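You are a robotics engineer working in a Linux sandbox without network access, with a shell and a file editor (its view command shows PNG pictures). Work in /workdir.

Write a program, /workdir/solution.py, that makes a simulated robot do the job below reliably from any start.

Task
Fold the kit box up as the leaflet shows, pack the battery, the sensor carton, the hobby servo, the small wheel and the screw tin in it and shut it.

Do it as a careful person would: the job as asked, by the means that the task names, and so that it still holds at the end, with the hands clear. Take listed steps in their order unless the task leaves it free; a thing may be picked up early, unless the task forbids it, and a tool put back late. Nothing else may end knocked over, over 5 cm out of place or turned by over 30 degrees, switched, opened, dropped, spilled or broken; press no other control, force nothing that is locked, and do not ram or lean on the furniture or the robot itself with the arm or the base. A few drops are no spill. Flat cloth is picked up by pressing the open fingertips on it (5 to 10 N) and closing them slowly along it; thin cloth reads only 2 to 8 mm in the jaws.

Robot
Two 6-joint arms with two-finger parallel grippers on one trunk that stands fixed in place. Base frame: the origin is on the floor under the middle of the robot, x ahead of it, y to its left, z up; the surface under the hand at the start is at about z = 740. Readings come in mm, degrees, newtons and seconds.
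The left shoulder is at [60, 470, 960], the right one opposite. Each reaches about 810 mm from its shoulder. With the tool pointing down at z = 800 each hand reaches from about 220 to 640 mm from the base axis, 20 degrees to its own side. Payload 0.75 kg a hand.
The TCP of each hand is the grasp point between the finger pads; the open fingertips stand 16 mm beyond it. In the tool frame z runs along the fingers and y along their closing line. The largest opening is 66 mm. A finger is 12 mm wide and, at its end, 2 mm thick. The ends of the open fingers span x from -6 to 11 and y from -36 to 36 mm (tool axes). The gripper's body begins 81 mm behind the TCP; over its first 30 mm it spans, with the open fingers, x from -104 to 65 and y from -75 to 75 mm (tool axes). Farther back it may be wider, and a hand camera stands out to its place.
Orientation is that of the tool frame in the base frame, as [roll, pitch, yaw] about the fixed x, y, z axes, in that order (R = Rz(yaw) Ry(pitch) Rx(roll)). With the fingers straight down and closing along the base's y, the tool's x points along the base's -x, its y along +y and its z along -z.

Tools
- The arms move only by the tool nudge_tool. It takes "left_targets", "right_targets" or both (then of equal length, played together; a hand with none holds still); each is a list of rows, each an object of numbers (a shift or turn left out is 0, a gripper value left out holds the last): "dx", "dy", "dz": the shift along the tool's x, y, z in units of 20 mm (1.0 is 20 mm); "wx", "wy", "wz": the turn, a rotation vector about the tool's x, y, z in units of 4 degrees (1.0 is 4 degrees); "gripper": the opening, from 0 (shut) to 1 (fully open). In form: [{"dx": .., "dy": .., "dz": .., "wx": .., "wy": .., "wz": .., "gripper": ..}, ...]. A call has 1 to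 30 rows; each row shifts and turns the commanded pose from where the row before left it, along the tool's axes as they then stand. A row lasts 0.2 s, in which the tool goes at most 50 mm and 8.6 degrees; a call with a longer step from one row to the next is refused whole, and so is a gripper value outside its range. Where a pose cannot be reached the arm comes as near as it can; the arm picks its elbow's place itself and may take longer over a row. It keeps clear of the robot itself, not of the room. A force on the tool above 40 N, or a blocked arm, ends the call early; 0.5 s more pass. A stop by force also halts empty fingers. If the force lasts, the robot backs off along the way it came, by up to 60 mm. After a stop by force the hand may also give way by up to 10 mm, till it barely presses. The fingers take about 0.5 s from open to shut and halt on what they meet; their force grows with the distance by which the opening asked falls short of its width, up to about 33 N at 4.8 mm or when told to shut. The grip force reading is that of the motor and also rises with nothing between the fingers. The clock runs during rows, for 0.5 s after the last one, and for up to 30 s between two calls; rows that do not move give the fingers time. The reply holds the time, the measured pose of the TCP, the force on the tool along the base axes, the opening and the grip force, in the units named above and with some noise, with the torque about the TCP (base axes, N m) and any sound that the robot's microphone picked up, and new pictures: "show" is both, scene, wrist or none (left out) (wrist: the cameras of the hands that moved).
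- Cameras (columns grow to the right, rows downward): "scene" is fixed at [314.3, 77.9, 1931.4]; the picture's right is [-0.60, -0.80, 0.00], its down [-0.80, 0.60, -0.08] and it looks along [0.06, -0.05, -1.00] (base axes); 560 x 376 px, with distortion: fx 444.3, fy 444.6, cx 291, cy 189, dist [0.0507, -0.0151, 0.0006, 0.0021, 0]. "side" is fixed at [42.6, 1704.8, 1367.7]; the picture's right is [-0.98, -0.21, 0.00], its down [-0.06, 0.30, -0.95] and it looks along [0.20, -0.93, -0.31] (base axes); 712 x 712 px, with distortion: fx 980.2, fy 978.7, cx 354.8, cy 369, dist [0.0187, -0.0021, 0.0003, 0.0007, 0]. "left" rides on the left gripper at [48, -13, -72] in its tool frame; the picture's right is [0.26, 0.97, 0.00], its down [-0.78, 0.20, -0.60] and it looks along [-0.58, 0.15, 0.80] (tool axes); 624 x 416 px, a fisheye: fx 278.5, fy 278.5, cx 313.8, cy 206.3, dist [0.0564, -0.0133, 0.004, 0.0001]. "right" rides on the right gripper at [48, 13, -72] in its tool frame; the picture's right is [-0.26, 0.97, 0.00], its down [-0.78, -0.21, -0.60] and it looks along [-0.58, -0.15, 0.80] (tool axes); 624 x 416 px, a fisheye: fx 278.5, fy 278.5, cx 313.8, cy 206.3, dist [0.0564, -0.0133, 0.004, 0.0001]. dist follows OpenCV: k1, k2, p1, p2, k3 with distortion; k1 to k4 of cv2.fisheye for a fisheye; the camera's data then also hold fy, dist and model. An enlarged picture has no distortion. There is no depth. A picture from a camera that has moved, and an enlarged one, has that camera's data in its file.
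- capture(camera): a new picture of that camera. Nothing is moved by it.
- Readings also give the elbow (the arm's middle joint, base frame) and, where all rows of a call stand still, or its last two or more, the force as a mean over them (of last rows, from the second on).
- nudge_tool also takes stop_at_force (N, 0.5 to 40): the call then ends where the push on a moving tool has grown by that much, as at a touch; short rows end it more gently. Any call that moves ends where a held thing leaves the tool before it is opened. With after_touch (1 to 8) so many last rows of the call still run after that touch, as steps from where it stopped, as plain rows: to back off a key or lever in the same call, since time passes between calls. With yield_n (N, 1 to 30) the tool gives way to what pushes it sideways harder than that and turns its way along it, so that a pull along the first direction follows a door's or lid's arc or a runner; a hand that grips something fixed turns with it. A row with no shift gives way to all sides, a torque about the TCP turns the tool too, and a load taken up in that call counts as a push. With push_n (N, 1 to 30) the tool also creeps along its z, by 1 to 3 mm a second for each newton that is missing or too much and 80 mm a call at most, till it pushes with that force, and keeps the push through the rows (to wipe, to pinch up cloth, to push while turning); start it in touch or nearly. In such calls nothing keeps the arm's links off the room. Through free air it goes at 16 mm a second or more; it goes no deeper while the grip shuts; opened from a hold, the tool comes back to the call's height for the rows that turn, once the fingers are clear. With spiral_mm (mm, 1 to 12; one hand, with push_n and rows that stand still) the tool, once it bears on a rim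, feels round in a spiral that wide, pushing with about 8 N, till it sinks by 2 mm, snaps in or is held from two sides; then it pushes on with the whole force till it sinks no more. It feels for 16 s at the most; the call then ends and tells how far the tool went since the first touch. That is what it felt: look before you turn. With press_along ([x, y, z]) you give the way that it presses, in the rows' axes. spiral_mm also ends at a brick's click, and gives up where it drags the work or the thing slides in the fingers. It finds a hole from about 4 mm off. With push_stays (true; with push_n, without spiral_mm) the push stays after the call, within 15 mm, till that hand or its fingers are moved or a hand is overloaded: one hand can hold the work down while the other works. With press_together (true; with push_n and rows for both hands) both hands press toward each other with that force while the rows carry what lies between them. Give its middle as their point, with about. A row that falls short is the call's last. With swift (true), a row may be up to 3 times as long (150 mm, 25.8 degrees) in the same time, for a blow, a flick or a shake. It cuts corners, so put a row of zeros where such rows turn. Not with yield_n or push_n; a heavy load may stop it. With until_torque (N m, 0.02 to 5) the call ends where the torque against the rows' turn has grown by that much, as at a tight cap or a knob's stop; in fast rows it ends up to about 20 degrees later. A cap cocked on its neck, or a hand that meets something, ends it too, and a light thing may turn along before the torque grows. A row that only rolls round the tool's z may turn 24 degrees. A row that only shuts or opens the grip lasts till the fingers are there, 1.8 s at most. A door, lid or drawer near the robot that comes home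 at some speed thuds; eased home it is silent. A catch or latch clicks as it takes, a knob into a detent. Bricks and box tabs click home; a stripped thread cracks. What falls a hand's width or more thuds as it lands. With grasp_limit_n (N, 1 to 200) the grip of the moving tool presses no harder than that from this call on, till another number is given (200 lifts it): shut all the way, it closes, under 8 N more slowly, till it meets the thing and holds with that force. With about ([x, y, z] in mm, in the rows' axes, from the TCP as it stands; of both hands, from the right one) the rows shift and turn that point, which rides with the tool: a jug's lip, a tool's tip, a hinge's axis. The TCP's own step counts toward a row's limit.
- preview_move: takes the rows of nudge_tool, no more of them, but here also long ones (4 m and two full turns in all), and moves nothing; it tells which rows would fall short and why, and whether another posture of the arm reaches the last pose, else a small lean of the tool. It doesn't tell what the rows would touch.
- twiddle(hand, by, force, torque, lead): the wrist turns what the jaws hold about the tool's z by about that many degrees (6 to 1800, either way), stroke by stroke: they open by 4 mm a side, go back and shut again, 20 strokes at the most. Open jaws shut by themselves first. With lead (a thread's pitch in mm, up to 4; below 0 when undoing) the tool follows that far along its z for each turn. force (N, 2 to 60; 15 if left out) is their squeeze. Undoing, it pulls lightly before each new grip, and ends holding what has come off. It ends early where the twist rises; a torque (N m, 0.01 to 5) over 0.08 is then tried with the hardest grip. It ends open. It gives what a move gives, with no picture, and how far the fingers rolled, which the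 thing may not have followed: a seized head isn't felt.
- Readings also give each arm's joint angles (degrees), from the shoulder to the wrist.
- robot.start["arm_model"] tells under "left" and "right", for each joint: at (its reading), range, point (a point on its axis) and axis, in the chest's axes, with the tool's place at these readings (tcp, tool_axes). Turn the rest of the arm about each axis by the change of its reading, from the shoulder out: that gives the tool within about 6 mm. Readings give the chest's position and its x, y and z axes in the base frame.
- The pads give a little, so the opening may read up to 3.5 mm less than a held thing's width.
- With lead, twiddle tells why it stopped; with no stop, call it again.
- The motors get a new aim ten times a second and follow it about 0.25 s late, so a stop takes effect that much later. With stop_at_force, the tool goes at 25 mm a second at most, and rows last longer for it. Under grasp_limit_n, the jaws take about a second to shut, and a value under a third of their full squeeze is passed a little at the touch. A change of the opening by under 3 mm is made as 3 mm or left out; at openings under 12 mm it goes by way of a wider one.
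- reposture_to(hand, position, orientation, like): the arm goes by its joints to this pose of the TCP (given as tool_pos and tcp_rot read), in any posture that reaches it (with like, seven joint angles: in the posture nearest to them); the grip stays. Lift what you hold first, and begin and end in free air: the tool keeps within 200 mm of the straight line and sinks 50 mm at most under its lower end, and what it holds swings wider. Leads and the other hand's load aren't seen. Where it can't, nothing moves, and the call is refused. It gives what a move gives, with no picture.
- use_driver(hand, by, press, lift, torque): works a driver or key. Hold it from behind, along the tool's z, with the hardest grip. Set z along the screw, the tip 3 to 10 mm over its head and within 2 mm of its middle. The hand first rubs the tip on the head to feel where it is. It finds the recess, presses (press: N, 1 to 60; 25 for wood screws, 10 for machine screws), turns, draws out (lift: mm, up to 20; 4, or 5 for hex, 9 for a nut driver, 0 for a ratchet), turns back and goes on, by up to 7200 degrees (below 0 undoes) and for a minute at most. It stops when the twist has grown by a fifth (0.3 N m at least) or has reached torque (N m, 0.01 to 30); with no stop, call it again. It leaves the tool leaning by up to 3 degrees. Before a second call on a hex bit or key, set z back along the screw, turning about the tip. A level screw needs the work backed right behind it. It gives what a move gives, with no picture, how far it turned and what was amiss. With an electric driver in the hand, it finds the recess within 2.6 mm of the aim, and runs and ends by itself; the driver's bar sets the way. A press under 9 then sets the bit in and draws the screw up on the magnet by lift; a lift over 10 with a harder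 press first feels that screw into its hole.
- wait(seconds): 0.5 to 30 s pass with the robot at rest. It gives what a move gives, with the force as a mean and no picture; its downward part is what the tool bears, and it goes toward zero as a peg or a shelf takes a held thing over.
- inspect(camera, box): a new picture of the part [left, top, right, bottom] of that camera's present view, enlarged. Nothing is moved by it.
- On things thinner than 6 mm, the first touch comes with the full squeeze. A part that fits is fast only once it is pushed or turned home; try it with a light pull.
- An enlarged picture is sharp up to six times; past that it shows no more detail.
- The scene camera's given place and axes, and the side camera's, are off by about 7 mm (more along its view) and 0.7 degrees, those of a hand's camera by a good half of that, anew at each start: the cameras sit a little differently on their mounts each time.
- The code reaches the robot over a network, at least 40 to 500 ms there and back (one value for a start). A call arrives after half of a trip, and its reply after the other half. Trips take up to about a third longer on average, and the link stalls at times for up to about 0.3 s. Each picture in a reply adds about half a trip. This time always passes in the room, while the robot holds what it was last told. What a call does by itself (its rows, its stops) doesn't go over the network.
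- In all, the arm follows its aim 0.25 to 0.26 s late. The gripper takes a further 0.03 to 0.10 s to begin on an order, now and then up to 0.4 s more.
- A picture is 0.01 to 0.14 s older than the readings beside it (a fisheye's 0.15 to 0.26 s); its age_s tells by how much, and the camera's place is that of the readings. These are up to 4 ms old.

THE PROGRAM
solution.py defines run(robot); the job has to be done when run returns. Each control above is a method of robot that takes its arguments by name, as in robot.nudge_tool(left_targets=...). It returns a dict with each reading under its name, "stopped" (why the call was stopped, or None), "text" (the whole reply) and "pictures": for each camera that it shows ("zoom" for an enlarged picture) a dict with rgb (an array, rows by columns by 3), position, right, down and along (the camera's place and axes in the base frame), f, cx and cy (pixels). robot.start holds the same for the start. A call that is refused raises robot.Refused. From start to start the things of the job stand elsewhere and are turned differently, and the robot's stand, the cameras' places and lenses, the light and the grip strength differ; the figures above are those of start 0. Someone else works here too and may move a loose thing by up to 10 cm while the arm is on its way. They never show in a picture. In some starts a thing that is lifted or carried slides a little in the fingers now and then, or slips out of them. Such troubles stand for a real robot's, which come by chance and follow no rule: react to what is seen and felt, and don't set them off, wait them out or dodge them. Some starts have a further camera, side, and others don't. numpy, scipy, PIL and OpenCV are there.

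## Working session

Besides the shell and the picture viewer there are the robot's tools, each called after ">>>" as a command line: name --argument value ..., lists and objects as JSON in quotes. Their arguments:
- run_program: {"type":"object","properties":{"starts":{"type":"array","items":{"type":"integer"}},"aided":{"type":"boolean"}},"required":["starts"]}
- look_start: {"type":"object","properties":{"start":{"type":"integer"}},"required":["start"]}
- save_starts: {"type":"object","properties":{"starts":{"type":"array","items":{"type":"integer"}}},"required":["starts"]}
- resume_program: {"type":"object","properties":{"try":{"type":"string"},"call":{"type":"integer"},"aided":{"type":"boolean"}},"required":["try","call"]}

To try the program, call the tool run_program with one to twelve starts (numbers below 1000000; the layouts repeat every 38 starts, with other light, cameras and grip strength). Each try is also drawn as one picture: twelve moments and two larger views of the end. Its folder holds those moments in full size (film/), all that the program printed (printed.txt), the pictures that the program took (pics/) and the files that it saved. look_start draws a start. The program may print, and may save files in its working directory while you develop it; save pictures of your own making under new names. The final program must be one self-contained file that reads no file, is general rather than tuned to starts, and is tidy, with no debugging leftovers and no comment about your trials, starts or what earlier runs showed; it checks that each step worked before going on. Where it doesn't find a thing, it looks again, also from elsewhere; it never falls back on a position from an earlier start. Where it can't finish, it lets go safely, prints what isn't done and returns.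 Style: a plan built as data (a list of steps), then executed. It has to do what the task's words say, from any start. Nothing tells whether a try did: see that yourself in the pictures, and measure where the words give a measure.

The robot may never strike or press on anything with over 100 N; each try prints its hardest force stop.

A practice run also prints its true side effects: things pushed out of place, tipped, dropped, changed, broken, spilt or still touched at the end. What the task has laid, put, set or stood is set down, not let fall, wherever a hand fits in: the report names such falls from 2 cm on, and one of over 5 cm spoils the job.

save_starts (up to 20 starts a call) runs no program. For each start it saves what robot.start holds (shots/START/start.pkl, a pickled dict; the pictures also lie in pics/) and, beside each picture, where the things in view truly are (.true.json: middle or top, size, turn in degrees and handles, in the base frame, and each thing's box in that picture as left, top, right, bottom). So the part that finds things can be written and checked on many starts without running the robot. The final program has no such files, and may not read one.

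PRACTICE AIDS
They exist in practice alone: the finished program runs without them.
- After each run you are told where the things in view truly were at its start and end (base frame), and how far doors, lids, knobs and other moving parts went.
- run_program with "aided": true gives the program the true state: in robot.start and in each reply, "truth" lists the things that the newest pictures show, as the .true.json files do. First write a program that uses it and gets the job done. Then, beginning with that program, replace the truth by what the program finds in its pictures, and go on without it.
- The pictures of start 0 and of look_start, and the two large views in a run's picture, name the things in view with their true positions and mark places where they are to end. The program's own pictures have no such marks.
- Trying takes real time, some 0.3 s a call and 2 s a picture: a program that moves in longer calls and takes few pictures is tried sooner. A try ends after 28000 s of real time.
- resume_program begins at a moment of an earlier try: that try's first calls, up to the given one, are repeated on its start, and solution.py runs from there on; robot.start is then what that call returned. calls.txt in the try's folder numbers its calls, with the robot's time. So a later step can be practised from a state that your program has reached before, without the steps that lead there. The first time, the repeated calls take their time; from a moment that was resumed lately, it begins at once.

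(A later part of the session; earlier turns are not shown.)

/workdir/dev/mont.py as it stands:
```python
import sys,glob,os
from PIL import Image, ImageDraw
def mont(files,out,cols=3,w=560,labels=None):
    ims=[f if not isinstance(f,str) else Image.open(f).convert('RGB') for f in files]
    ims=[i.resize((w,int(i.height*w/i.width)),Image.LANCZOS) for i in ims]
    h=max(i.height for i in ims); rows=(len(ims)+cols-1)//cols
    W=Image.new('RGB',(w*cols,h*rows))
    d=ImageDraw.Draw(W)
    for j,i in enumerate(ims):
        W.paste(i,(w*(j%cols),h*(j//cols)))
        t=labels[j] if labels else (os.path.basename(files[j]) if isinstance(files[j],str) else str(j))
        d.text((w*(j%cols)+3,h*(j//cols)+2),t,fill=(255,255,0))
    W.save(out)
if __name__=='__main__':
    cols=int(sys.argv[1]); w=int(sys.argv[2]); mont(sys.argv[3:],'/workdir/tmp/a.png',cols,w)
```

```bash
cd /workdir; cat src/g_paths.py
```

```text
# ---------------------------------------------------------------- paths that fold card
# A crease keeps about 0.6 of the angle at which it was held, so each is bent well past its goal.

LID = LID_END - END - WALL
HIGH = 55.0                                    # height of the folded walls
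KEEPS = .6


def polar(r, angle):
    return r * vec(cosd(angle), sind(angle))


def lean(box, toward, angle, camera):
    """Tool axes of a hand that leans toward one side of the box with its camera on another."""
    return box.R @ aim(-Z * cosd(angle) - vec(*toward, 0) * sind(angle), vec(*camera, 0))


def finger_reach(R, sign, toward, height=None):
    """How far a finger stands out from its tip's inner edge in a direction: at the tip, or at a height over it."""
    edges = np.array([(x, sign * y, 0) for x in (4.9, -4.9) for y in (0, 2.5)]) @ R.T
    if height is not None:
        slopes = np.array([(x, sign * y, -1) for x in (.21, -.35) for y in (.09, .42)]) @ R.T
        edges = edges + slopes * ((height - edges[:, 2]) / slopes[:, 2])[:, None]
    return (edges @ toward).max()


def touching(p, R, force=0, **options):
    """The way at which the lowest corner of the shut fingertips lies on a level face at p."""
    return Way(p + R[:, 0] * 4.85 * np.clip(R[2, 0] / .2, -1, 1), R, 0, -Z * force, **options)


def moment(length, angle, rest=0):
    """What a crease of this length takes to bend, N mm."""
    return length * max(1.05, .67 + .0065 * angle) * np.clip((angle - rest) / (10 + .7 * rest), 0, 1)


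class Cut:
    """The upright plane across a crease that lies on the table; u points outward, the fingers close along it."""

    def __init__(self, box, at, out, camera, pitch=0):
        self.origin, self.u, self.camera = box.point(*at, 0), box.R @ vec(*out, 0), box.R @ vec(*camera, 0)
        self.upright = aim(-Z * cosd(pitch) - self.camera * sind(pitch), self.camera)
        self.corner = 4.85 * np.tan(np.radians(pitch))

    def v(self, u, z):
        return self.u * u + Z * z

    def R(self, tilt):
        return rot(np.cross(Z, self.u) * tilt) @ self.upright

    def way(self, u, z, tilt, half, push=(0, 0), **options):
        """The hand leans outward by tilt; the point (u, z) lies outward of the fingertips' middle by half."""
        R = self.R(tilt)
        p = self.origin + self.v(u - half * cosd(tilt), z + half * sind(tilt)) - R[:, 2] * self.corner
        return Way(p, R, push=self.v(*push), **options)

    def over(self, u, z=105, back=20):
        """A way from which the hand looks along the crease."""
        return Way(self.origin + self.v(u, z) + self.camera * back, self.upright)

    def finger(self, arm, side):
        """Where the outer (1) or the inner (-1) fingertip is, as (u, z)."""
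        p, R = arm.pose()
        p = p + R[:, 1] * np.sign(R[:, 1] @ self.u) * side * arm.width / 2 + R[:, 2] * self.corner - self.origin
        return vec(p @ self.u, p[2])

    def bent(self, arm):
        """The angle of a panel that lies against the outer finger."""
        u, z = self.finger(arm, 1) + (1.5, -CARD / 2)
        return np.degrees(np.arctan2(z, u) + np.arcsin(CARD / 2 / np.hypot(u, z)))


def pinch_ways(cut, width, rest, turn, landed=8.5):
    """One fingertip pins the card inside the crease, the other grips the panel's cut edge and swings it up."""
    inside, rise, wide = 8.5, width * sind(rest), min(OPENING, width + 15)

    def at(z, tilt, opening, force=0, pull=0, **options):
        return cut.way(-inside, z + 2.5 * sind(max(tilt, 0)), -tilt, -opening / 2, (-pull, -force), **options)

    def span(tilt):
        return landed * cosd(tilt) + np.sqrt(width ** 2 - (rise + landed * sind(tilt)) ** 2)

    land = [at(12 + rise, -2, wide, grip=wide), at(5, -2, wide, step=4), at(CARD, -2, wide, 24, step=1)]
    swing = [at(CARD, -2, span(0), 29, 4, grip=span(0) - 13, step=3, dwell=4), at(CARD, 4, span(4) - 1, 29, 4, step=4),
             at(CARD, turn, span(turn) - 3, 27, 6, step=7, dwell=5), at(CARD, turn, span(turn) - 3, 12, 3, dwell=1),
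             at(CARD + 2, turn * .8, wide, grip=wide, step=5), at(10, turn / 2, wide, step=8), at(45, 0, wide)]
    return land, swing


def bend_ways(cut, width, length, rest, most, press, drag):
    """The outer finger pushes a raised panel over by its edge, then by its face; and the way back.

    It also drags along the crease, by a share of its push, lest the box turn about the hand that pins it."""
    def way(q, push=(0, 0), **options):
        way = cut.way(*q, 4, OPENING / 2, push, **options)
        way.push += cut.camera * drag * min(0, push[0])
        return way

    def at(angle, depth, share=1., down=0., extra=0., **options):
        under, M = vec(0, CARD / 2) + polar(CARD / 2, angle - 90), moment(length, angle, rest)
        if angle <= 90:
            inward = max(M / width, np.interp(angle, (35, 60), (6, 0)))
            q = under + polar(width, angle) - (0, depth)
            push = vec(-inward, max(0, M / width - inward * sind(angle)) * cosd(angle) - down)
        else:
            q = under + polar(width - depth, angle)
            push = (polar(1, angle + 90) - polar(min(.5, (angle - 90) / 100), angle)) * M / (width - depth)
        return way(q, push * share + polar(extra, angle + 90), **options)

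    depth = min(14, width * sind(rest) - 1)
    u, z = polar(width, min(rest, 90)) - (0, depth)
    bend = [way((u + 7, z + depth + 15), grip=OPENING), way((u + 7, z + 3), step=10), way((u + 6, z), step=3),
            at(rest, depth, step=2.5, dwell=1)]
    for angle in np.linspace(rest, most, int((most - rest) / 7) + 2)[1:]:
        bend.append(at(angle, np.interp(angle, (55, 90), (depth, 14)),
                       down=np.interp(angle, (45, 65), (0, 4 * (depth < 13))), step=8))
    if press:
        bend.append(at(most + 1, 14, extra=press, step=.25))
    end = KEEPS * most
    back = [at(angle, 14, .8 * (angle - end) / (most - end), step=12) for angle in np.linspace(most, end, 7)[1:]]
    u = max(0, width * cosd(end)) + 10
    return bend, back + [way((u, width - 14), step=10), way((u, width + 25))]


def square_ways(cut):
    """The outer finger nudges a wall that leans outward upright."""
    def at(u, z, force=0, **options):
        return cut.way(u, z, 4, OPENING / 2, (-force, 0), **options)
    return [at(18, 72, grip=OPENING), at(18, 38, step=12), at(-2, 38, 3, step=4, dwell=4), at(10, 38, step=4),
            at(12, 75)]


def ear_ways(box, side, end, rest, most=148, r=44., height=14.):
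    """One finger sweeps a side wall's ear inward, low down; and the way back."""
    R = Cut(box, (0, 0), (side, 0), (0, end), 20).R(6)
    sign = np.sign(R[:, 1] @ box.R[:, 0] * side)

    def finger(p, opening, **options):
        return Way(p - R[:, 1] * sign * opening / 2, R, opening, **options)

    def at(angle, opening, share, off=0., **options):
        ahead = box.R @ vec(-side * cosd(angle), -end * sind(angle), 0)
        reach = max(finger_reach(R, sign, ahead), finger_reach(R, sign, ahead, 50 - height))
        p = box.point(side * (SIDE - r * sind(angle)), end * (EAR + r * cosd(angle)), height)
        push = ahead * share * moment(47, angle + 45) / r
        return finger(p - ahead * (reach + CARD / 2 + off), opening, push=push, **options)

    outside = box.point(side * (SIDE + 54), end * (EAR + np.interp(rest, (-62, -45), (2, 30))), height)
    bend = [finger(outside + Z * 65, OPENING), finger(outside, OPENING),
            finger(box.point(side * (SIDE + 25), end * (EAR + 34), height), OPENING, step=10)]
    bend += [at(a, np.interp(a, (10, 70), (OPENING, 30)), 1, step=9) for a in np.linspace(0, most, 14)]
    last = KEEPS * most - 5
    back = [at(a, 30, .9 * (a - last) / (most - last), step=14) for a in np.linspace(most, last, 5)[1:]]
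    clear = at(last, 30, 0, 8)
    return bend, back + [clear, Way(clear.p + Z * 60, R)]


def inner_point(front, over, r, off=0.):
    """A point on the inner wall's outer face, r from its crease; over: the sum of the two upper creases."""
    return (vec(0, CARD / 2) + polar(WALL, front) + polar(6.7, front + over / 2) + polar(r, front + over)
            + polar(CARD / 2 + off, front + over - 90))


def raise_ways(cut, rise):
    """The outer finger pushes front wall and inner wall up together by the raised far edge."""
    def at(u, z, push=(0, 0), tilt=4, **options):
        return cut.way(u, z, tilt, OPENING / 2, push, **options)

    length, depth = 109., min(12, rise - .5)
    ways = [at(length + 8, rise + 35, grip=OPENING), at(length + 8, rise - depth + 3, step=10),
            at(length + 7, rise - depth, step=3), at(length, rise - depth, (-6, 0), step=2.5, dwell=2)]
    for angle in np.linspace(np.degrees(rise / length), 60, 8)[1:]:
        inward = np.interp(angle, (20, 50), (6, 3))
        push = -inward, (2 - inward * sind(angle)) / cosd(angle) - 2 * (angle > 35)
        q = polar(length, angle) - (0, np.interp(angle, (35, 60), (depth, 12)))
        ways.append(at(*q, push, step=5 if angle < 15 else 8))
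    for front, over, tilt in ((70, 10, 6), (85, 15, 10), (88, 25, 14), (88, 40, 18)):
        past = front + over > 90
        r = 50 - 14 * past
        q = inner_point(front, over, r) - (0, 14 * (not past))
        ways.append(at(*q, polar(230 / (r + 6 + WALL * cosd(over)), front + over + 90), tilt, step=10))
    ways[-1].dwell = 8
    return ways + [at(10, 85, tilt=10, step=14), at(50, 85, step=14), at(80, 80, step=14), at(80, 130)]


def roll_ways(cut, front, over, r=38.):
    """The inner finger rolls the inner wall over the ears while the outer one backs the front wall."""
    def at(front, over, tilt, force, opening=None, off=0., **options):
        angle = front + over
        q = inner_point(front, over, r, off) if angle > 90 else inner_point(front, over, 50.1, off) - (0, 50.1 - r)
        q = q + (2.3, -1) if angle < 155 else q
        opening = opening or (2 - q[0]) / cosd(tilt)
        return cut.way(*q, tilt, -opening / 2, polar(force, angle + 90), grip=opening, **options)

    def behind(front, force=0, off=0., **options):
        q = polar(38, front) + polar(CARD / 2 + off, front - 90) + (0, CARD / 2)
        return cut.way(*q, 45, OPENING / 2, polar(force, front + 90), grip=OPENING, **options)

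    if over < 55:
        first = at(front, over, 24, 0, OPENING, 9)
        ways = [Way(first.p + Z * 40, first.R, OPENING), first, at(front, over, 24, 1, OPENING, step=4)]
        ways += [at(a, b, 24, force, opening, step=step, dwell=2 * (b in (55, 92))) for a, b, force, opening, step in (
            (68, over + 8, 2.5, OPENING, 10), (82, 35, 3.5, OPENING, 10), (88, 55, 6, OPENING, 8),
            (88, 75, 8, OPENING, 7), (88, 92, 10, 60, 7), (89, 110, 10, None, 5)) if a >= front and b > over]
    else:
        first = behind(front, 0, 6, step=10)
        ways = [Way(first.p + cut.v(45, 45), first.R, OPENING), first, behind(65, 3, step=5), behind(78, 5, step=5),
                behind(88, 6, step=5, dwell=2), at(89, 92, 30, 3, step=7), at(89, 110, 22, 5, step=5)]
    return ways + [at(90, 135, 16, 8, step=5, dwell=2), at(90, 155, 8, 4, step=5), at(90, 170, 0, 0, step=4, dwell=1)]


def clamp_way(cut, tilt, z, lift=0):
    """The fingers shut on the double wall; leaning outward, they draw the inner wall up."""
    return cut.way(-3.3, z, tilt, 0, (0, lift), grip=0, step=4, dwell=5)


def lid_point(back, lid, r, off=0.):
    """A point (y, z) on the lid's middle plane, r from its crease and off toward its inner side."""
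    return vec(END, CARD / 2) + polar(WALL, back) + polar(r, back + lid) + polar(off, back + lid + 90)


def lid_angle(height, eye, flap):
    """The lid's angle at which the eye (y, z) sees the flap's edge at a height over the front wall's foot."""
    lids = np.arange(85, 44, -1.)
    y, z = np.array([lid_point(90, lid, LID) + polar(43.4, 90 + lid + flap) - eye for lid in lids]).T
    return np.interp(height, eye[1] - z * (END + eye[0]) / y, lids)


def loosen_ways(box, near, most=56):
    """The lid is lifted by its flap and put back, after which its edge stands clear of the table."""
    cut = Cut(box, (0, 0), (0, 1), (near, 0))

    def at(angle, **options):
        q = lid_point(angle / 2, angle / 2, LID) + polar(22, 90 + angle / 4)
        return cut.way(*q, -angle / 4, 0, **options)

    grasp = [Way(at(0).p + Z * 60, at(0).R, 54), at(0, step=10), at(0, grip=0, dwell=6)]
    lift = [at(angle, step=14) for angle in np.linspace(0, most, 6)[1:]]
    free = at(most * KEEPS, grip=60, dwell=2)
    return grasp, lift, [at(most * KEEPS, step=14), free, Way(free.p + box.R @ vec(0, 10, 70), at(0).R, step=14)]


def lid_way(box, near, back, lid, r, opening=0, push=(0, 0), off=0., **options):
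    """The leading fingertip lies on the lid r from its crease; or, while the lid overhangs, its flank on the edge."""
    R = Cut(box, (0, 0), (0, 1), (near, 0)).R(30)
    rear = np.sign(R[:, 1] @ box.R[:, 1])
    ahead = box.R @ vec(0, *polar(1, max(back + lid, 85) + 90))
    if back + lid > 85 or opening:
        p = box.point(0, *lid_point(back, lid, r, -CARD / 2)) - ahead * (finger_reach(R, -rear, ahead) + off)
    else:
        p = box.point(0, *lid_point(back, lid, LID + 1, -CARD / 2)) - Z * (LID - r)
        p = p - ahead * (finger_reach(R, -rear, ahead, LID - r) + off)
    if lid > 60:
        opening = min(opening, (END + 2.5 - box.local(p)[1]) / cosd(30))
    return Way(p + R[:, 1] * rear * opening / 2, R, opening, box.R @ vec(0, *push), **options)


def lift_ways(at, rest):
    """The shut fingers push the lid up by its edge, on the widest arc, so that the back wall rises first; and back."""
    r = LID - min(25, lid_point(*rest, LID)[1] - 9)
    first = at(*rest, r, off=32)
    up = [Way(first.p + Z * 90, first.R, 0), first, at(*rest, r, off=16, step=6),
          at(*rest, r, 0, (-3, 0), off=5, step=3, dwell=2)]
    for angle in np.linspace(sum(rest), 90, 13)[1:]:
        push = np.interp(angle, (30, 60), (-3, -1.5)), np.interp(angle, (10, 30), (.7, 0))
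        up.append(at(angle * .85, angle * .15, r, 0, push, max(0, 6 - angle / 4), step=8 if angle < 20 else 16))
    up += [at(back, lid, r, 0, polar(1.5, back + lid + 90), step=12)
           for back, lid in ((86, 16), (90, 26), (90, 40), (90, 55))]
    return up, [at(75, 45, r, step=16), at(60, 35, r, step=16), at(60, 35, r, off=65)]


def lower_ways(at, rest):
    """One finger pushes the standing lid over, low down, till the other backs the back wall; and a little farther."""
    first = at(*rest, 45, OPENING, off=25 + max(0, LID * cosd(sum(rest))))
    over = [Way(first.p + Z * 150, first.R, OPENING), first, at(*rest, 45, OPENING, (-1, 0), step=10),
            at(90, max(32, rest[1]), 45, OPENING, (-4.5, 0), step=6, dwell=3)]
    down = [at(90, lid, r, OPENING, polar(3.8, 180 + lid) - (1, 0), step=4)
            for lid, r in ((45, 52), (57, 56), (65, 57))]
    return over + down[:2], down[2]


def tuck_ways(cut, flap, lid, r=30., opening=43.):
    """The outer finger bends the flap in under the half-shut lid; the inner one, on the lid, then takes both down."""
    def at(lid, flap, force=0., down=0., off=0., **options):
        angle = 90 + lid + flap
        y, z = lid_point(90, lid, LID) + polar(r, angle) + polar(CARD / 2 + off, angle - 90)
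        return cut.way(-y, z, 31, opening / 2, (-force, -down), grip=opening, **options)

    near = [at(lid, flap, off=30), at(lid, flap, step=6)]
    near.insert(0, Way(near[0].p + cut.v(30, 0), near[0].R, opening, dwell=1))
    bend = [at(lid, flap + t * (106 - flap), 2 + 8 * t, step=4, dwell=4 * (t == 1)) for t in (.25, .5, .75, 1)]
    return near, bend + [at(a, min(106, 183 - a), 10, 2, step=5, dwell=2 * (a == 81)) for a in (73, 77, 81)]


def press_way(cut, lid, tilt=-5, force=0., opening=56., **options):
    """The inner fingertip lies on the lid near its front edge."""
    y, z = lid_point(90, lid, LID - 38, -CARD / 2)
    return cut.way(-y, z, tilt, -opening / 2, (0, -force), grip=opening, **options)


def rake_ways(p, to, R):
    """The shut fingertips press on the top of a thing; and draw it along, the hand coming upright as it goes."""
    along, upright = unit(to - p), aim(-Z, R[:, 0])
    turn = rotvec(upright @ R.T)
    land = [touching(p + along * 20 + Z * 45, R), touching(p + Z * 20, R, step=10), touching(p + Z * 6, R, step=6),
            touching(p, R, 9, step=1.5, dwell=1)]
    drag = [touching(p + (to - p) * t - Z / 2, rot(turn * t) @ R, 9, step=10) for t in (.04, .35, .7, 1)]
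    for way in drag:
        way.push = way.push + 4 * along
    return land, drag + [touching(to + Z * 3, upright, step=1), touching(to + Z * 45, upright, step=12)]
```

```bash
cd /workdir; cat src/b_arm.py
```

```text
# ---------------------------------------------------------------- the arms

JOINTS = [0, 1, 3, 4, 5, 6]
TIP = vec(3.3, 0, 16.5)                        # middle of the shut fingertips, tool axes
OPENING = 66.0
LINK_KG = vec(.8, .35, .4, .12, .65)
SAG = vec(0, .155, .125, .5, .3, 0)            # degrees that a joint gives per N m of weight
BAND = vec(.08, .08, .25, .14, .2, .14)        # degrees that a joint trails its aim ...
BAND_LOAD = vec(0, .09, .055, 0, 0, 0)         # ... and more per N m that it bears
GIVE = vec(.78, .18, .23, .65, .3, 3.)         # degrees per N m of push
WRIST = vec(3.4, 0, 216.2)                     # from the wrist to the fingertips, tool axes
STRETCH = 592.0                                # the wrist's farthest easy distance from the shoulder
FINGER = np.vstack([lattice(np.linspace(-5 - .35 * h, 5 + .3 * h, 2 + h // 14),
                            np.linspace(0, 3 + .42 * h, 2 + h // 30), (-h,)) for h in (0, 15, 32, 50)])
PALM = np.vstack([lattice((-38, 28), range(-75, 76, 25), (-88, -120)), lattice((62,), (-26, 26), (-84, -114)),
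                  lattice((-118, -90, -62), (-22, 22), (-108, -132, -156)),
                  lattice((-42, 30), (-30, 30), (-160, -200, -240))])
BERTH = 15.0                                   # what a hand keeps from the furniture where it has a choice


def solid(corners):
    """The planes of the faces of the convex body between some corners and the table."""
    return ConvexHull(np.vstack([corners, corners * (1, 1, 0) + Z * (TABLE - 50)])).equations


def gap(solids, P):
    """About how far points lie outside some solids."""
    return np.min([np.full(P.shape[:-1], 1e3)] + [(P @ faces[:, :3].T + faces[:, 3]).max(-1) for faces in solids], 0)


def room(solids, p, R, opening):
    """How far a hand keeps from some solids."""
    finger = FINGER + Y * opening / 2
    return gap(solids, p + np.vstack([PALM, finger, finger * (1, -1, 1)]) @ R.T).min()


# the part of the robot's trunk that a hand may come near
BODY = solid(np.vstack([lattice((-300, x), (-700, 700), (z,)) for x, z in ((175, 836), (135, 935))]))


class Way:
    """A point of a path: fingertip place, tool axes, opening (mm) and push (N)."""

    def __init__(self, p, R, grip=None, push=(0, 0, 0), step=None, dwell=0):
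        self.p, self.R, self.grip, self.push = np.array(p, float), R, grip, np.array(push, float)
        self.step, self.dwell = step, dwell


class Arm:
    """Kinematics of one arm, as the motors read it and as calibrated against the blank."""

    def __init__(self, name, start):
        self.name = name
        self.side = 1 if name == 'left' else -1
        model = start['arm_model'][name]
        chest, axes = np.array(start['chest position']), np.array(start['chest axes']).T
        self.home = np.array(model['at'])[JOINTS]
        self.limits = np.array(model['range'])[JOINTS]
        self.points = np.array(model['point'])[JOINTS] @ axes.T + chest
        self.axes = unit(np.array(model['axis'])[JOINTS] @ axes.T)
        self.tool = axes @ nearest_rotation(np.array(model['tool_axes']).T)
        self.tip0 = axes @ model['tcp'] + chest + self.tool @ TIP
        self.forget()
        self.read(start)
        self.aimed = self.q + self.lead(self.q, np.zeros(6))
        self.trend = np.zeros(6)
        self.push = np.zeros(3)
        self.grip = self.width
        self.goal = self.pose()
        self.furniture = [BODY]

    def forget(self):
        """Drops the calibration."""
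        self.offset, self.droop, self.shift = np.zeros(6), np.zeros(6), np.zeros(3)
        self.mount, self.nudge = np.zeros(6), np.zeros(3)

    def chain(self, q):
        """Fingertip, tool axes, and a point and the direction of each joint's axis."""
        R, t, P, A = np.eye(3), np.zeros(3), np.empty((6, 3)), np.empty((6, 3))
        for i in range(6):
            P[i], A[i] = R @ self.points[i] + t, R @ self.axes[i]
            D = rot(A[i] * (q[i] - self.home[i]))
            R, t = D @ R, D @ (t - P[i]) + P[i]
        return R @ self.tip0 + t, R @ self.tool, P, A

    def weight(self, q):
        """Torque of the arm's own weight on each joint, N m."""
        p, R, P, A = self.chain(q)
        mids = np.vstack([(P[1:5] + P[2:6]) / 2, p + R @ vec(-18, 0, -116)])
        borne = np.triu(np.ones((6, 5)), -1) * LINK_KG * 9.81e-3
        arm = (borne[:, :, None] * (mids[None] - P[:, None])).sum(1)
        return A[:, 1] * arm[:, 0] - A[:, 0] * arm[:, 1]

    def fk(self, q, true=True):
        if not true:
            return self.chain(q)[:2]
        p, R = self.chain(q + self.offset + self.droop * self.weight(q))[:2]
        return p + self.shift + self.nudge, R

    def ik(self, p, R, q, true=True):
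        """Joint angles for a pose, found from q on; None if it is out of reach."""
        q = np.array(q, float)
        for _ in range(25):
            p0, R0 = self.fk(q, true)
            miss = np.r_[p - p0, np.radians(rotvec(R @ R0.T)) * 200]
            if np.abs(miss).max() < .03:
                return q
            tip, _, P, A = self.chain(q)
            J = np.r_[np.cross(A, tip - P).T, A.T * 200]
            step = np.degrees(J.T @ np.linalg.solve(J @ J.T + np.eye(6), miss))
            q += step * min(1, 25 / np.abs(step).max())
        return None

    def lead(self, q, trend, push=np.zeros(3)):
        """How far the aim must lie beyond q to make up for weight, friction and a push."""
        load = self.weight(q)
        tip, _, P, A = self.chain(q)
        torque = np.cross(A, tip - P) @ push / 1000
        return -SAG * load + (BAND + BAND_LOAD * np.abs(load)) * trend + GIVE * torque

    def read(self, reply):
        R = Rotation.from_euler('xyz', reply[self.name + '_tcp_rot'], degrees=True).as_matrix()
        self.reading = np.array(reply[self.name + '_tool_pos'], float), R
        q = np.array(reply[self.name + '_joint angles'])[JOINTS]
        fine = self.ik(self.reading[0] + R @ TIP, R, q, true=False)
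        self.q = fine if fine is not None and np.abs(fine - q).max() < 1.5 else q
        self.width = reply[self.name + '_gripper_width']
        self.force = np.array(reply.get(self.name + '_mean force', reply[self.name + '_force']), float)

    def halt(self):
        """Notes that a stop has made the measured pose the commanded one."""
        self.trend, self.push = np.zeros(6), np.zeros(3)
        self.aimed = self.q + self.lead(self.q, self.trend)

    def pose(self):
        return self.fk(self.q)

    def tip(self):
        return self.pose()[0]

    def stations(self, ways, step, berth=-3.):
        """Cuts a path into rows: joint angles, opening and push for each."""
        (p0, R0), q, grip, push = self.pose(), self.q, self.grip, self.push
        out, berth = [], min(berth, room(self.furniture, p0, R0, OPENING) - 3)
        for way in ways:
            turn = rotvec(way.R @ R0.T)
            stride = way.step or step
            n = int(np.ceil(max(np.linalg.norm(way.p - p0) / stride,
                                np.linalg.norm(turn) / min(6.5, stride * .6), 1e-3)))
            grip = grip if way.grip is None else way.grip
            for t in np.arange(1, n + 1) / n:
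                p, R = p0 + t * (way.p - p0), rot(turn * t) @ R0
                if room(self.furniture, p, R, grip) < berth:
                    raise Failed('the %s hand has no room on its way to %s' % (self.name, np.round(way.p)))
                nxt = self.ik(p, R, q)
                if nxt is None or not self.allowed(nxt) or np.abs(nxt - q).max() > 30:
                    raise Failed('the %s arm cannot reach %s' % (self.name, np.round(way.p)))
                q = nxt
                out.append((q, grip, push + t * (way.push - push)))
            out += [out[-1]] * way.dwell
            p0, R0, push = way.p, way.R, way.push
        return out

    def fits(self, ways, berth=-3.):
        try:
            return bool(self.stations(ways, 25, berth))
        except Failed:
            return False

    def easy(self, p, R):
        """Whether a pose is well within reach."""
        wrist = p - R @ WRIST - self.points[1]
        far = np.linalg.norm(wrist)
        return far < STRETCH and np.degrees(np.arccos(wrist[2] / far) - np.arccos(far / 606)) < 75

    def eased(self, way):
        """The way itself, or with the hand leaning: toward the shoulder if it is far, off the trunk if it is near."""
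        axis = Y if way.p[0] < 330 and self.easy(way.p, way.R) else np.cross(Z, self.inward(way.p))
        for angle in range(0, 50, 3):
            R = rot(axis * angle) @ way.R
            if self.easy(way.p, R) and room([BODY], way.p, R, way.grip or 0) > 12:
                break
        return Way(way.p, R, way.grip, way.push, way.step, way.dwell)

    def inward(self, p):
        """The level direction from a place to the shoulder."""
        return unit(vec(*self.points[1, :2] - p[:2], 0))

    def span(self, p):
        return np.linalg.norm(p[..., :2] - self.points[1, :2], axis=-1)

    def heading(self, p, R):
        """The compass angle of the hand's camera, counted on from the shoulder's side as the wrist turns."""
        inward = np.degrees(np.arctan2(*(p - self.points[1])[1::-1])) + 180
        return inward + wrap(np.degrees(np.arctan2(R[1, 0], R[0, 0])) - inward)

    def route(self, way, height):
        """Ways up, across at a height above the table and down to a way, as the wrist and the furniture allow."""
        p, R = self.pose()
        top = max(TABLE + height, min(p[2], way.p[2]))
        up = [Way(p + Z, R, step=.5)] if self.push.any() else []
        up += [self.eased(Way(vec(*p[:2], top), R))] if p[2] < top - 8 else []
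        down = [self.eased(Way(vec(*way.p[:2], top), way.R, way.grip))] if way.p[2] < top - 8 else []
        ends, middle = [vec(min(x, 400), y, top) for x, y, _ in (p, way.p)], vec(*(p + way.p)[:2] / 2, top)
        turning, back = (self.eased(Way(a, aim(-Z, self.points[1] - a))) for a in (middle, np.mean(ends, 0)))
        leave, enter = self.eased(Way(ends[0], R)), self.eased(Way(ends[1], way.R, way.grip))
        for berth in (min(BERTH, room(self.furniture, way.p, way.R, OPENING) - 3), -3):
            for via in ([], [turning], [leave, enter], [leave, back, enter]):
                if self.fits(up + via + down + [way], berth):
                    return up + via + down + [way]
        return up + down + [way]

    def allowed(self, q):
        return bool(np.all(q > self.limits[:, 0] + 3) and np.all(q < self.limits[:, 1] - 3))

    def row_to(self, aimed, grip):
        """The row that takes the commanded pose to these joint angles, or as far as a row goes."""
        (p0, R0), (p1, R1) = self.fk(self.aimed, False), self.fk(aimed, False)
        shift, turn = R0.T @ (p1 - R1 @ TIP - p0 + R0 @ TIP), rotvec(R0.T @ R1)
        over = max(np.linalg.norm(shift) / 49, np.linalg.norm(turn) / 8.4)
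        if over > 1:
            return self.row_to(self.aimed + (aimed - self.aimed) * .95 / over, grip)
        self.aimed, self.grip = aimed, grip
        values = np.r_[shift / 20, turn / 4, np.clip(grip / OPENING, 0, 1)]
        return dict(zip(('dx', 'dy', 'dz', 'wx', 'wy', 'wz', 'gripper'), map(float, values)))


class Hands:
    """Moves the two arms along paths of their true fingertips."""

    def __init__(self, robot):
        self.robot = robot
        self.left, self.right = Arm('left', robot.start), Arm('right', robot.start)
        self.arms = self.left, self.right
        self.reply, self.clicks = robot.start, 0

    def call(self, tool, **args):
        try:
            reply = getattr(self.robot, tool)(**args)
        except self.robot.Refused as refusal:
            raise Failed('the robot refused: %s' % refusal) from refusal
        if 'left_tool_pos' in reply:
            self.reply = reply
            self.clicks += str(reply.get('heard')).count('click')
            for arm in self.arms:
                arm.read(reply)
        if reply.get('stopped') and tool != 'nudge_tool':
            for arm in self.arms:
                if arm.name in reply['stopped']:
                    arm.halt()
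            raise Failed(reply['stopped'])
        return reply

    def play(self, tracks, laden=False, **options):
        """Plays lists of stations. Card that slips from the fingers ends a call, but not the path."""
        n, first = max(map(len, tracks.values())), 0
        while first < n:
            rows = {}
            for arm, track in tracks.items():
                rows[arm.name + '_targets'], last = [], arm.q if not first else track[min(first, len(track)) - 1][0]
                for i in range(first, min(n, first + 30)):
                    q, grip, arm.push = track[min(i, len(track) - 1)]
                    arm.trend, last = np.clip(arm.trend + (q - last) / .1, -1, 1), q
                    rows[arm.name + '_targets'].append(arm.row_to(q + arm.lead(q, arm.trend, arm.push), grip))
            extra = {k: v for k, v in options.items() if k != 'show' or first + 30 >= n}
            reply = self.call('nudge_tool', **rows, **extra)
            stop = reply['stopped'] or any('out of reach' in key for key in reply) and 'a hand fell short of its way'
            if stop:
                for arm in tracks:
                    arm.halt()
                slip = re.search(r'row (\d+).*left the tool', stop)
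                if laden or not slip:
                    raise Failed(stop)
            first += max(1, int(slip[1]) - 1) if stop else 30

    def move(self, paths, step=35, brace=None, **options):
        """paths: for each arm a Way or a list of them; step: mm a row; brace: a hand that pushes against them."""
        paths = {arm: ways if isinstance(ways, list) else [ways] for arm, ways in paths.items()}
        tracks = {arm: arm.stations(ways, step) for arm, ways in paths.items()}
        if brace:
            track, = tracks.values()
            tracks[brace] = [(brace.q, brace.grip, vec(*-.6 * push[:2], brace.push[2])) for _, _, push in track]
        for arm, ways in paths.items():
            arm.goal = ways[-1].p, ways[-1].R
        self.play(tracks, **options)

    def swing(self, arm, p, R, like):
        """Goes by the joints to a pose in the posture near 'like'; the commanded pose is then exactly known."""
        q = arm.ik(p, R, like)
        if q is None or not arm.allowed(q):
            raise Failed('the %s arm cannot reach %s' % (arm.name, np.round(p)))
        arm.trend, arm.push = np.sign(q - arm.q), np.zeros(3)
        aimed = q + arm.lead(q, arm.trend)
        tip, axes = arm.fk(aimed, False)
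        self.call('reposture_to', hand=arm.name, position=list(map(float, tip - axes @ TIP)),
                  orientation=list(map(float, Rotation.from_matrix(axes).as_euler('xyz', degrees=True))),
                  like=list(map(float, np.insert(aimed, 2, 0))))
        arm.aimed, arm.goal = aimed, (np.array(p, float), R)
```

```bash
cd /workdir; sed -n 80,175p runs/108_start246/calls.txt | cut -c1-220; ls runs/108_start246/pics | grep png | tr '\n' ' '; python3 dev/mont.py 3 624 runs/108_start246/pics/{109_left,110_left,112_left,113_left,139_left,140_left}.png
```

```text
80 268.9 s nudge_tool
81 272.9 s nudge_tool
82 276.8 s nudge_tool
83 281.5 s nudge_tool
84 285.5 s nudge_tool
85 293.0 s nudge_tool
86 299.2 s nudge_tool
87 301.9 s nudge_tool
88 303.7 s nudge_tool
89 310.0 s nudge_tool
90 314.2 s nudge_tool
91 316.0 s nudge_tool
92 321.5 s nudge_tool
93 325.5 s nudge_tool
94 327.3 s nudge_tool
95 332.8 s nudge_tool
96 339.5 s nudge_tool
97 346.1 s nudge_tool
98 347.5 s nudge_tool
99 349.7 s nudge_tool
100 352.1 s nudge_tool
101 354.5 s nudge_tool
102 356.9 s reposture_to
103 358.6 s reposture_to
104 358.7 s capture
105 365.7 s nudge_tool
106 366.5 s nudge_tool
107 368.1 s nudge_tool
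108 372.1 s nudge_tool
109 377.5 s nudge_tool
110 384.4 s nudge_tool
111 388.5 s nudge_tool
112 391.3 s nudge_tool
113 393.1 s nudge_tool
114 399.4 s nudge_tool
115 404.0 s nudge_tool
116 405.9 s nudge_tool
117 411.3 s nudge_tool
118 415.6 s nudge_tool
119 417.4 s nudge_tool
120 422.8 s nudge_tool
121 429.5 s nudge_tool
122 436.1 s nudge_tool
123 437.8 s nudge_tool
124 440.3 s nudge_tool
125 442.6 s nudge_tool
126 445.1 s nudge_tool
127 447.4 s reposture_to
128 449.1 s reposture_to
129 449.2 s capture
130 456.4 s nudge_tool
131 457.2 s nudge_tool
132 459.4 s nudge_tool
133 460.7 s nudge_tool
134 464.7 s nudge_tool
135 470.2 s nudge_tool
136 477.0 s nudge_tool
137 481.2 s nudge_tool
138 483.8 s nudge_tool
139 485.6 s nudge_tool
140 491.9 s nudge_tool
141 498.6 s nudge_tool
142 505.2 s nudge_tool
143 506.2 s nudge_tool
144 508.0 s nudge_tool
145 513.5 s nudge_tool
146 518.6 s nudge_tool
147 520.4 s nudge_tool
148 525.7 s nudge_tool
149 532.4 s nudge_tool
150 539.0 s nudge_tool
151 540.8 s nudge_tool
152 543.0 s nudge_tool
153 545.4 s nudge_tool
154 547.8 s nudge_tool
155 550.1 s reposture_to
156 551.9 s reposture_to
157 552.0 s capture
158 559.1 s nudge_tool
159 559.9 s nudge_tool
160 561.4 s nudge_tool
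161 565.4 s nudge_tool
162 570.8 s nudge_tool
163 577.6 s nudge_tool
164 582.1 s nudge_tool
165 583.3 s nudge_tool
166 585.3 s nudge_tool
167 587.4 s nudge_tool
168 593.6 s nudge_tool
169 594.7 s nudge_tool
170 597.8 s nudge_tool
171 600.6 s nudge_tool
172 603.1 s reposture_to
173 605.4 s reposture_to
174 605.5 s capture
175 612.5 s nudge_tool
000_left.png 000_right.png 000_scene.png 000_side.png 003_scene.png 007_left.png 007_right.png 008_left.png 008_right.png 010_left.png 010_right.png 011_left.png 011_right.png 012_left.png 012_right.png 014_left.png 014_right.png 015_left.png 015_right.png 017_right.png 024_right.png 027_left.png 028_left.png 036_left.png 037_left.png 047_left.png 048_left.png 049_left.png 051_left.png 058_left.png 059_left.png 065_left.png 066_left.png 074_left.png 075_left.png 076_left.png 083_left.png 084_left.png 089_left.png 090_left.png 094_left.png 095_left.png 096_left.png 103_left.png 104_left.png 109_left.png 110_left.png 112_left.png 113_left.png 137_scene.png 139_left.png 140_left.png 141_left.png 165_scene.png 167_left.png 168_left.png 169_left.png 170_left.png 196_scene.png 198_left.png 199_left.png 200_left.png 214_scene.png 216_left.png 217_left.png 218_left.png 221_scene.png 223_left.png 224_left.png 225_left.png 228_scene.png 230_left.png 231_left.png 232_left.png 
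```

View /workdir/tmp/a.png

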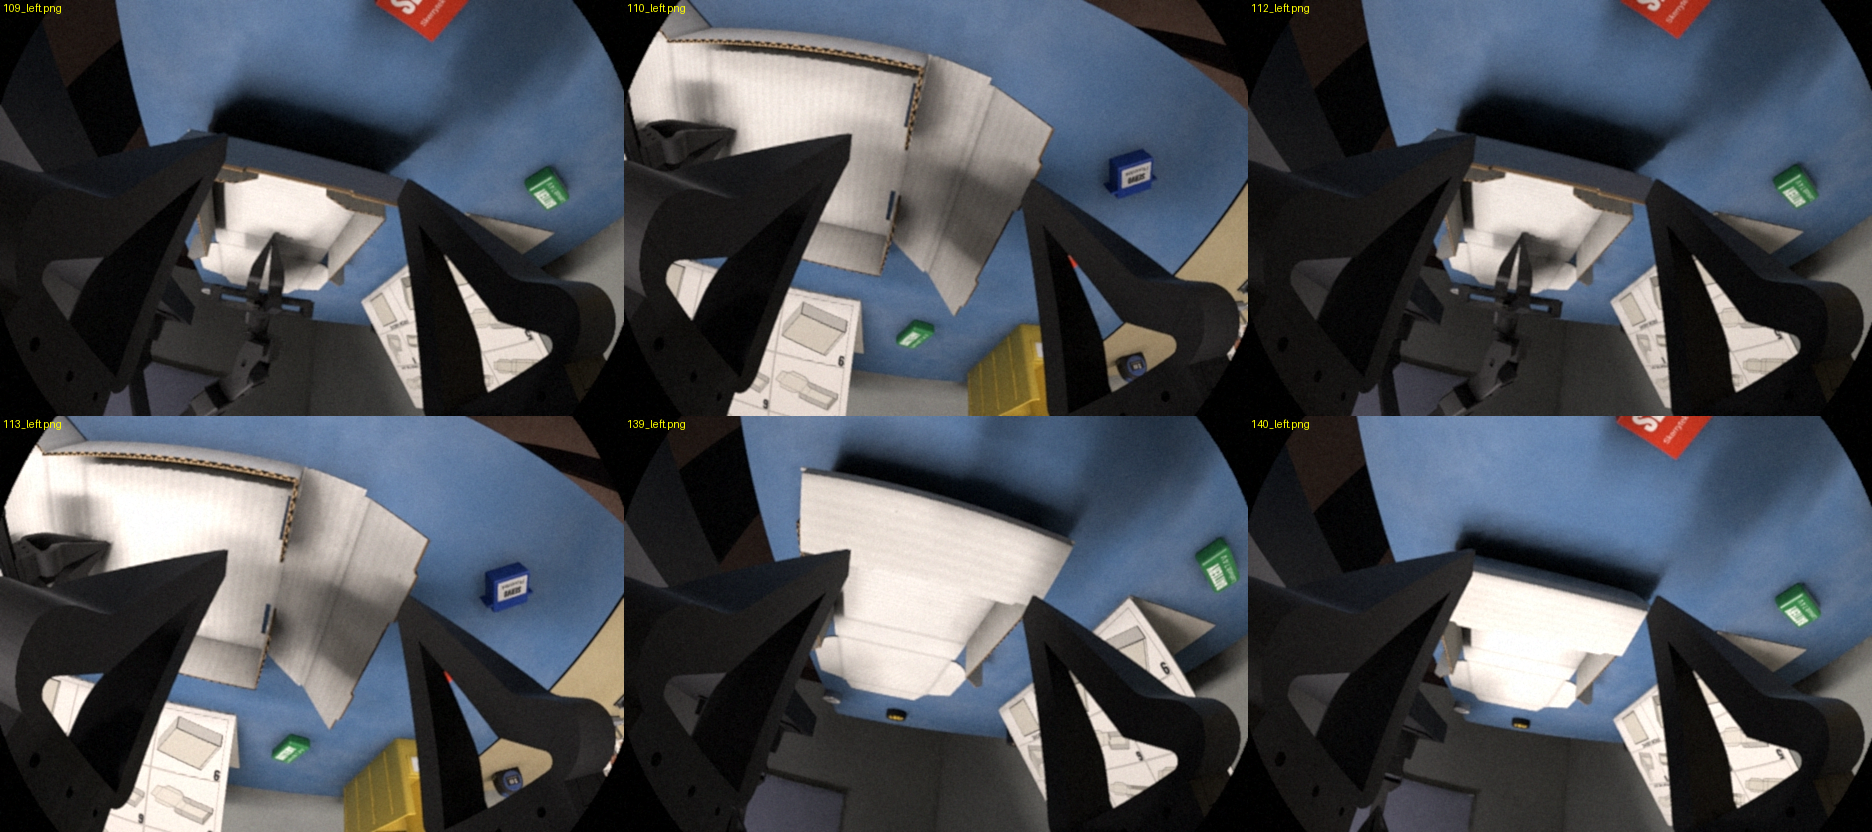

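```bash
cd /workdir; cat dev/build.sh; ls dev; cat dev/hooks.py 2>/dev/null | head -120; cat runs/108_start240/printed.txt runs/108_start242/printed.txt
```

```text
#!/bin/bash
# usage: build.sh [RESUME ck path or -] [LAST step] [extra files]   (dev build);  build.sh final
cd /workdir
if [ "$1" = final ]; then cat src/[a-h]_*.py > solution.py
else r=${1:--}; { cat src/[a-h]_*.py dev/harness.py "${@:3}"; [ "$r" = - ] && echo "RESUME = None" || echo "RESUME = '$r'"; echo "LAST = ${2:-99}"; } > solution.py; fi
python3 -m py_compile solution.py
build.sh
ckl.py
e1.py
e10.py
e11.py
e12.py
e13.py
e14.py
e15.py
e16.py
e17.py
e18.py
e19.py
e2.py
e20.py
e21.py
e22.py
e23.py
e24.py
e25.py
e26.py
e27.py
e28.py
e29.py
e3.py
e30.py
e31.py
e32.py
e33.py
e34.py
e35.py
e36.py
e37.py
e38.py
e39.py
e4.py
e40.py
e41.py
e42.py
e43.py
e44.py
e5.py
e6.py
e7.py
e8.py
e9.py
ed.py
fake.py
fakeall.sh
fakelib.py
fakemove.py
fold1.py
fold2.py
fold3.py
fold4.py
fold5.py
harness.py
job0.py
lib0.py
mont.py
o.sh
off.py
regress.py
replay.py
sens.py
show.sh
sum.py
util.py
vis0.py
vlib.py
vv.py
x1.py
x10.py
x11.py
x12.py
x2.py
x20.py
x22.py
x23.py
x24.py
x25.py
x26.py
x27.py
x3.py
x4.py
x9.py
Trouble trying to fold down the inner wall: the tabs did not click
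Trouble trying to fold down the inner wall: the tabs did not click
The box is folded, packed and shut.
Trouble trying to shut the lid: the box is not where it was
Trouble trying to shut the lid: the box is not where it was
The box is folded, packed and shut.
```

```bash
cd /workdir; grep -l "did not click" runs/*/printed.txt runs/*/out.txt 2>/dev/null | sed 's/runs\///' | sort -n | tail -30; ls runs | sort -n | tail -70 | tr '\n' ' '
```

```text
055_start0/out.txt
055_start0/printed.txt
071_start25/out.txt
071_start25/printed.txt
073_start25/out.txt
073_start25/printed.txt
108_start240/printed.txt
108_start246/printed.txt
086_start205 086_start206 086_start207 086_start208 086_start209 086_start210 086_start217 087_start200 088_start200 089_start116 090_start116 091_start211 091_start212 091_start213 091_start214 091_start215 091_start216 091_start218 091_start219 091_start220 091_start221 091_start222 091_start223 096_start1015 096_start1025 096_start1030 096_start1038 096_start1052 096_start216 097_start1015 097_start1025 097_start1030 097_start1038 097_start27 098_start118 099_start118 100_start116 101_start116 102_start116 103_start116 104_start116 105_start216 105_start224 105_start225 105_start226 105_start227 105_start228 105_start229 105_start230 105_start231 105_start232 105_start233 105_start234 106_start222 106_start226 106_start230 106_start231 107_start231 108_start235 108_start236 108_start237 108_start238 108_start239 108_start240 108_start241 108_start242 108_start243 108_start244 108_start245 108_start246 
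```

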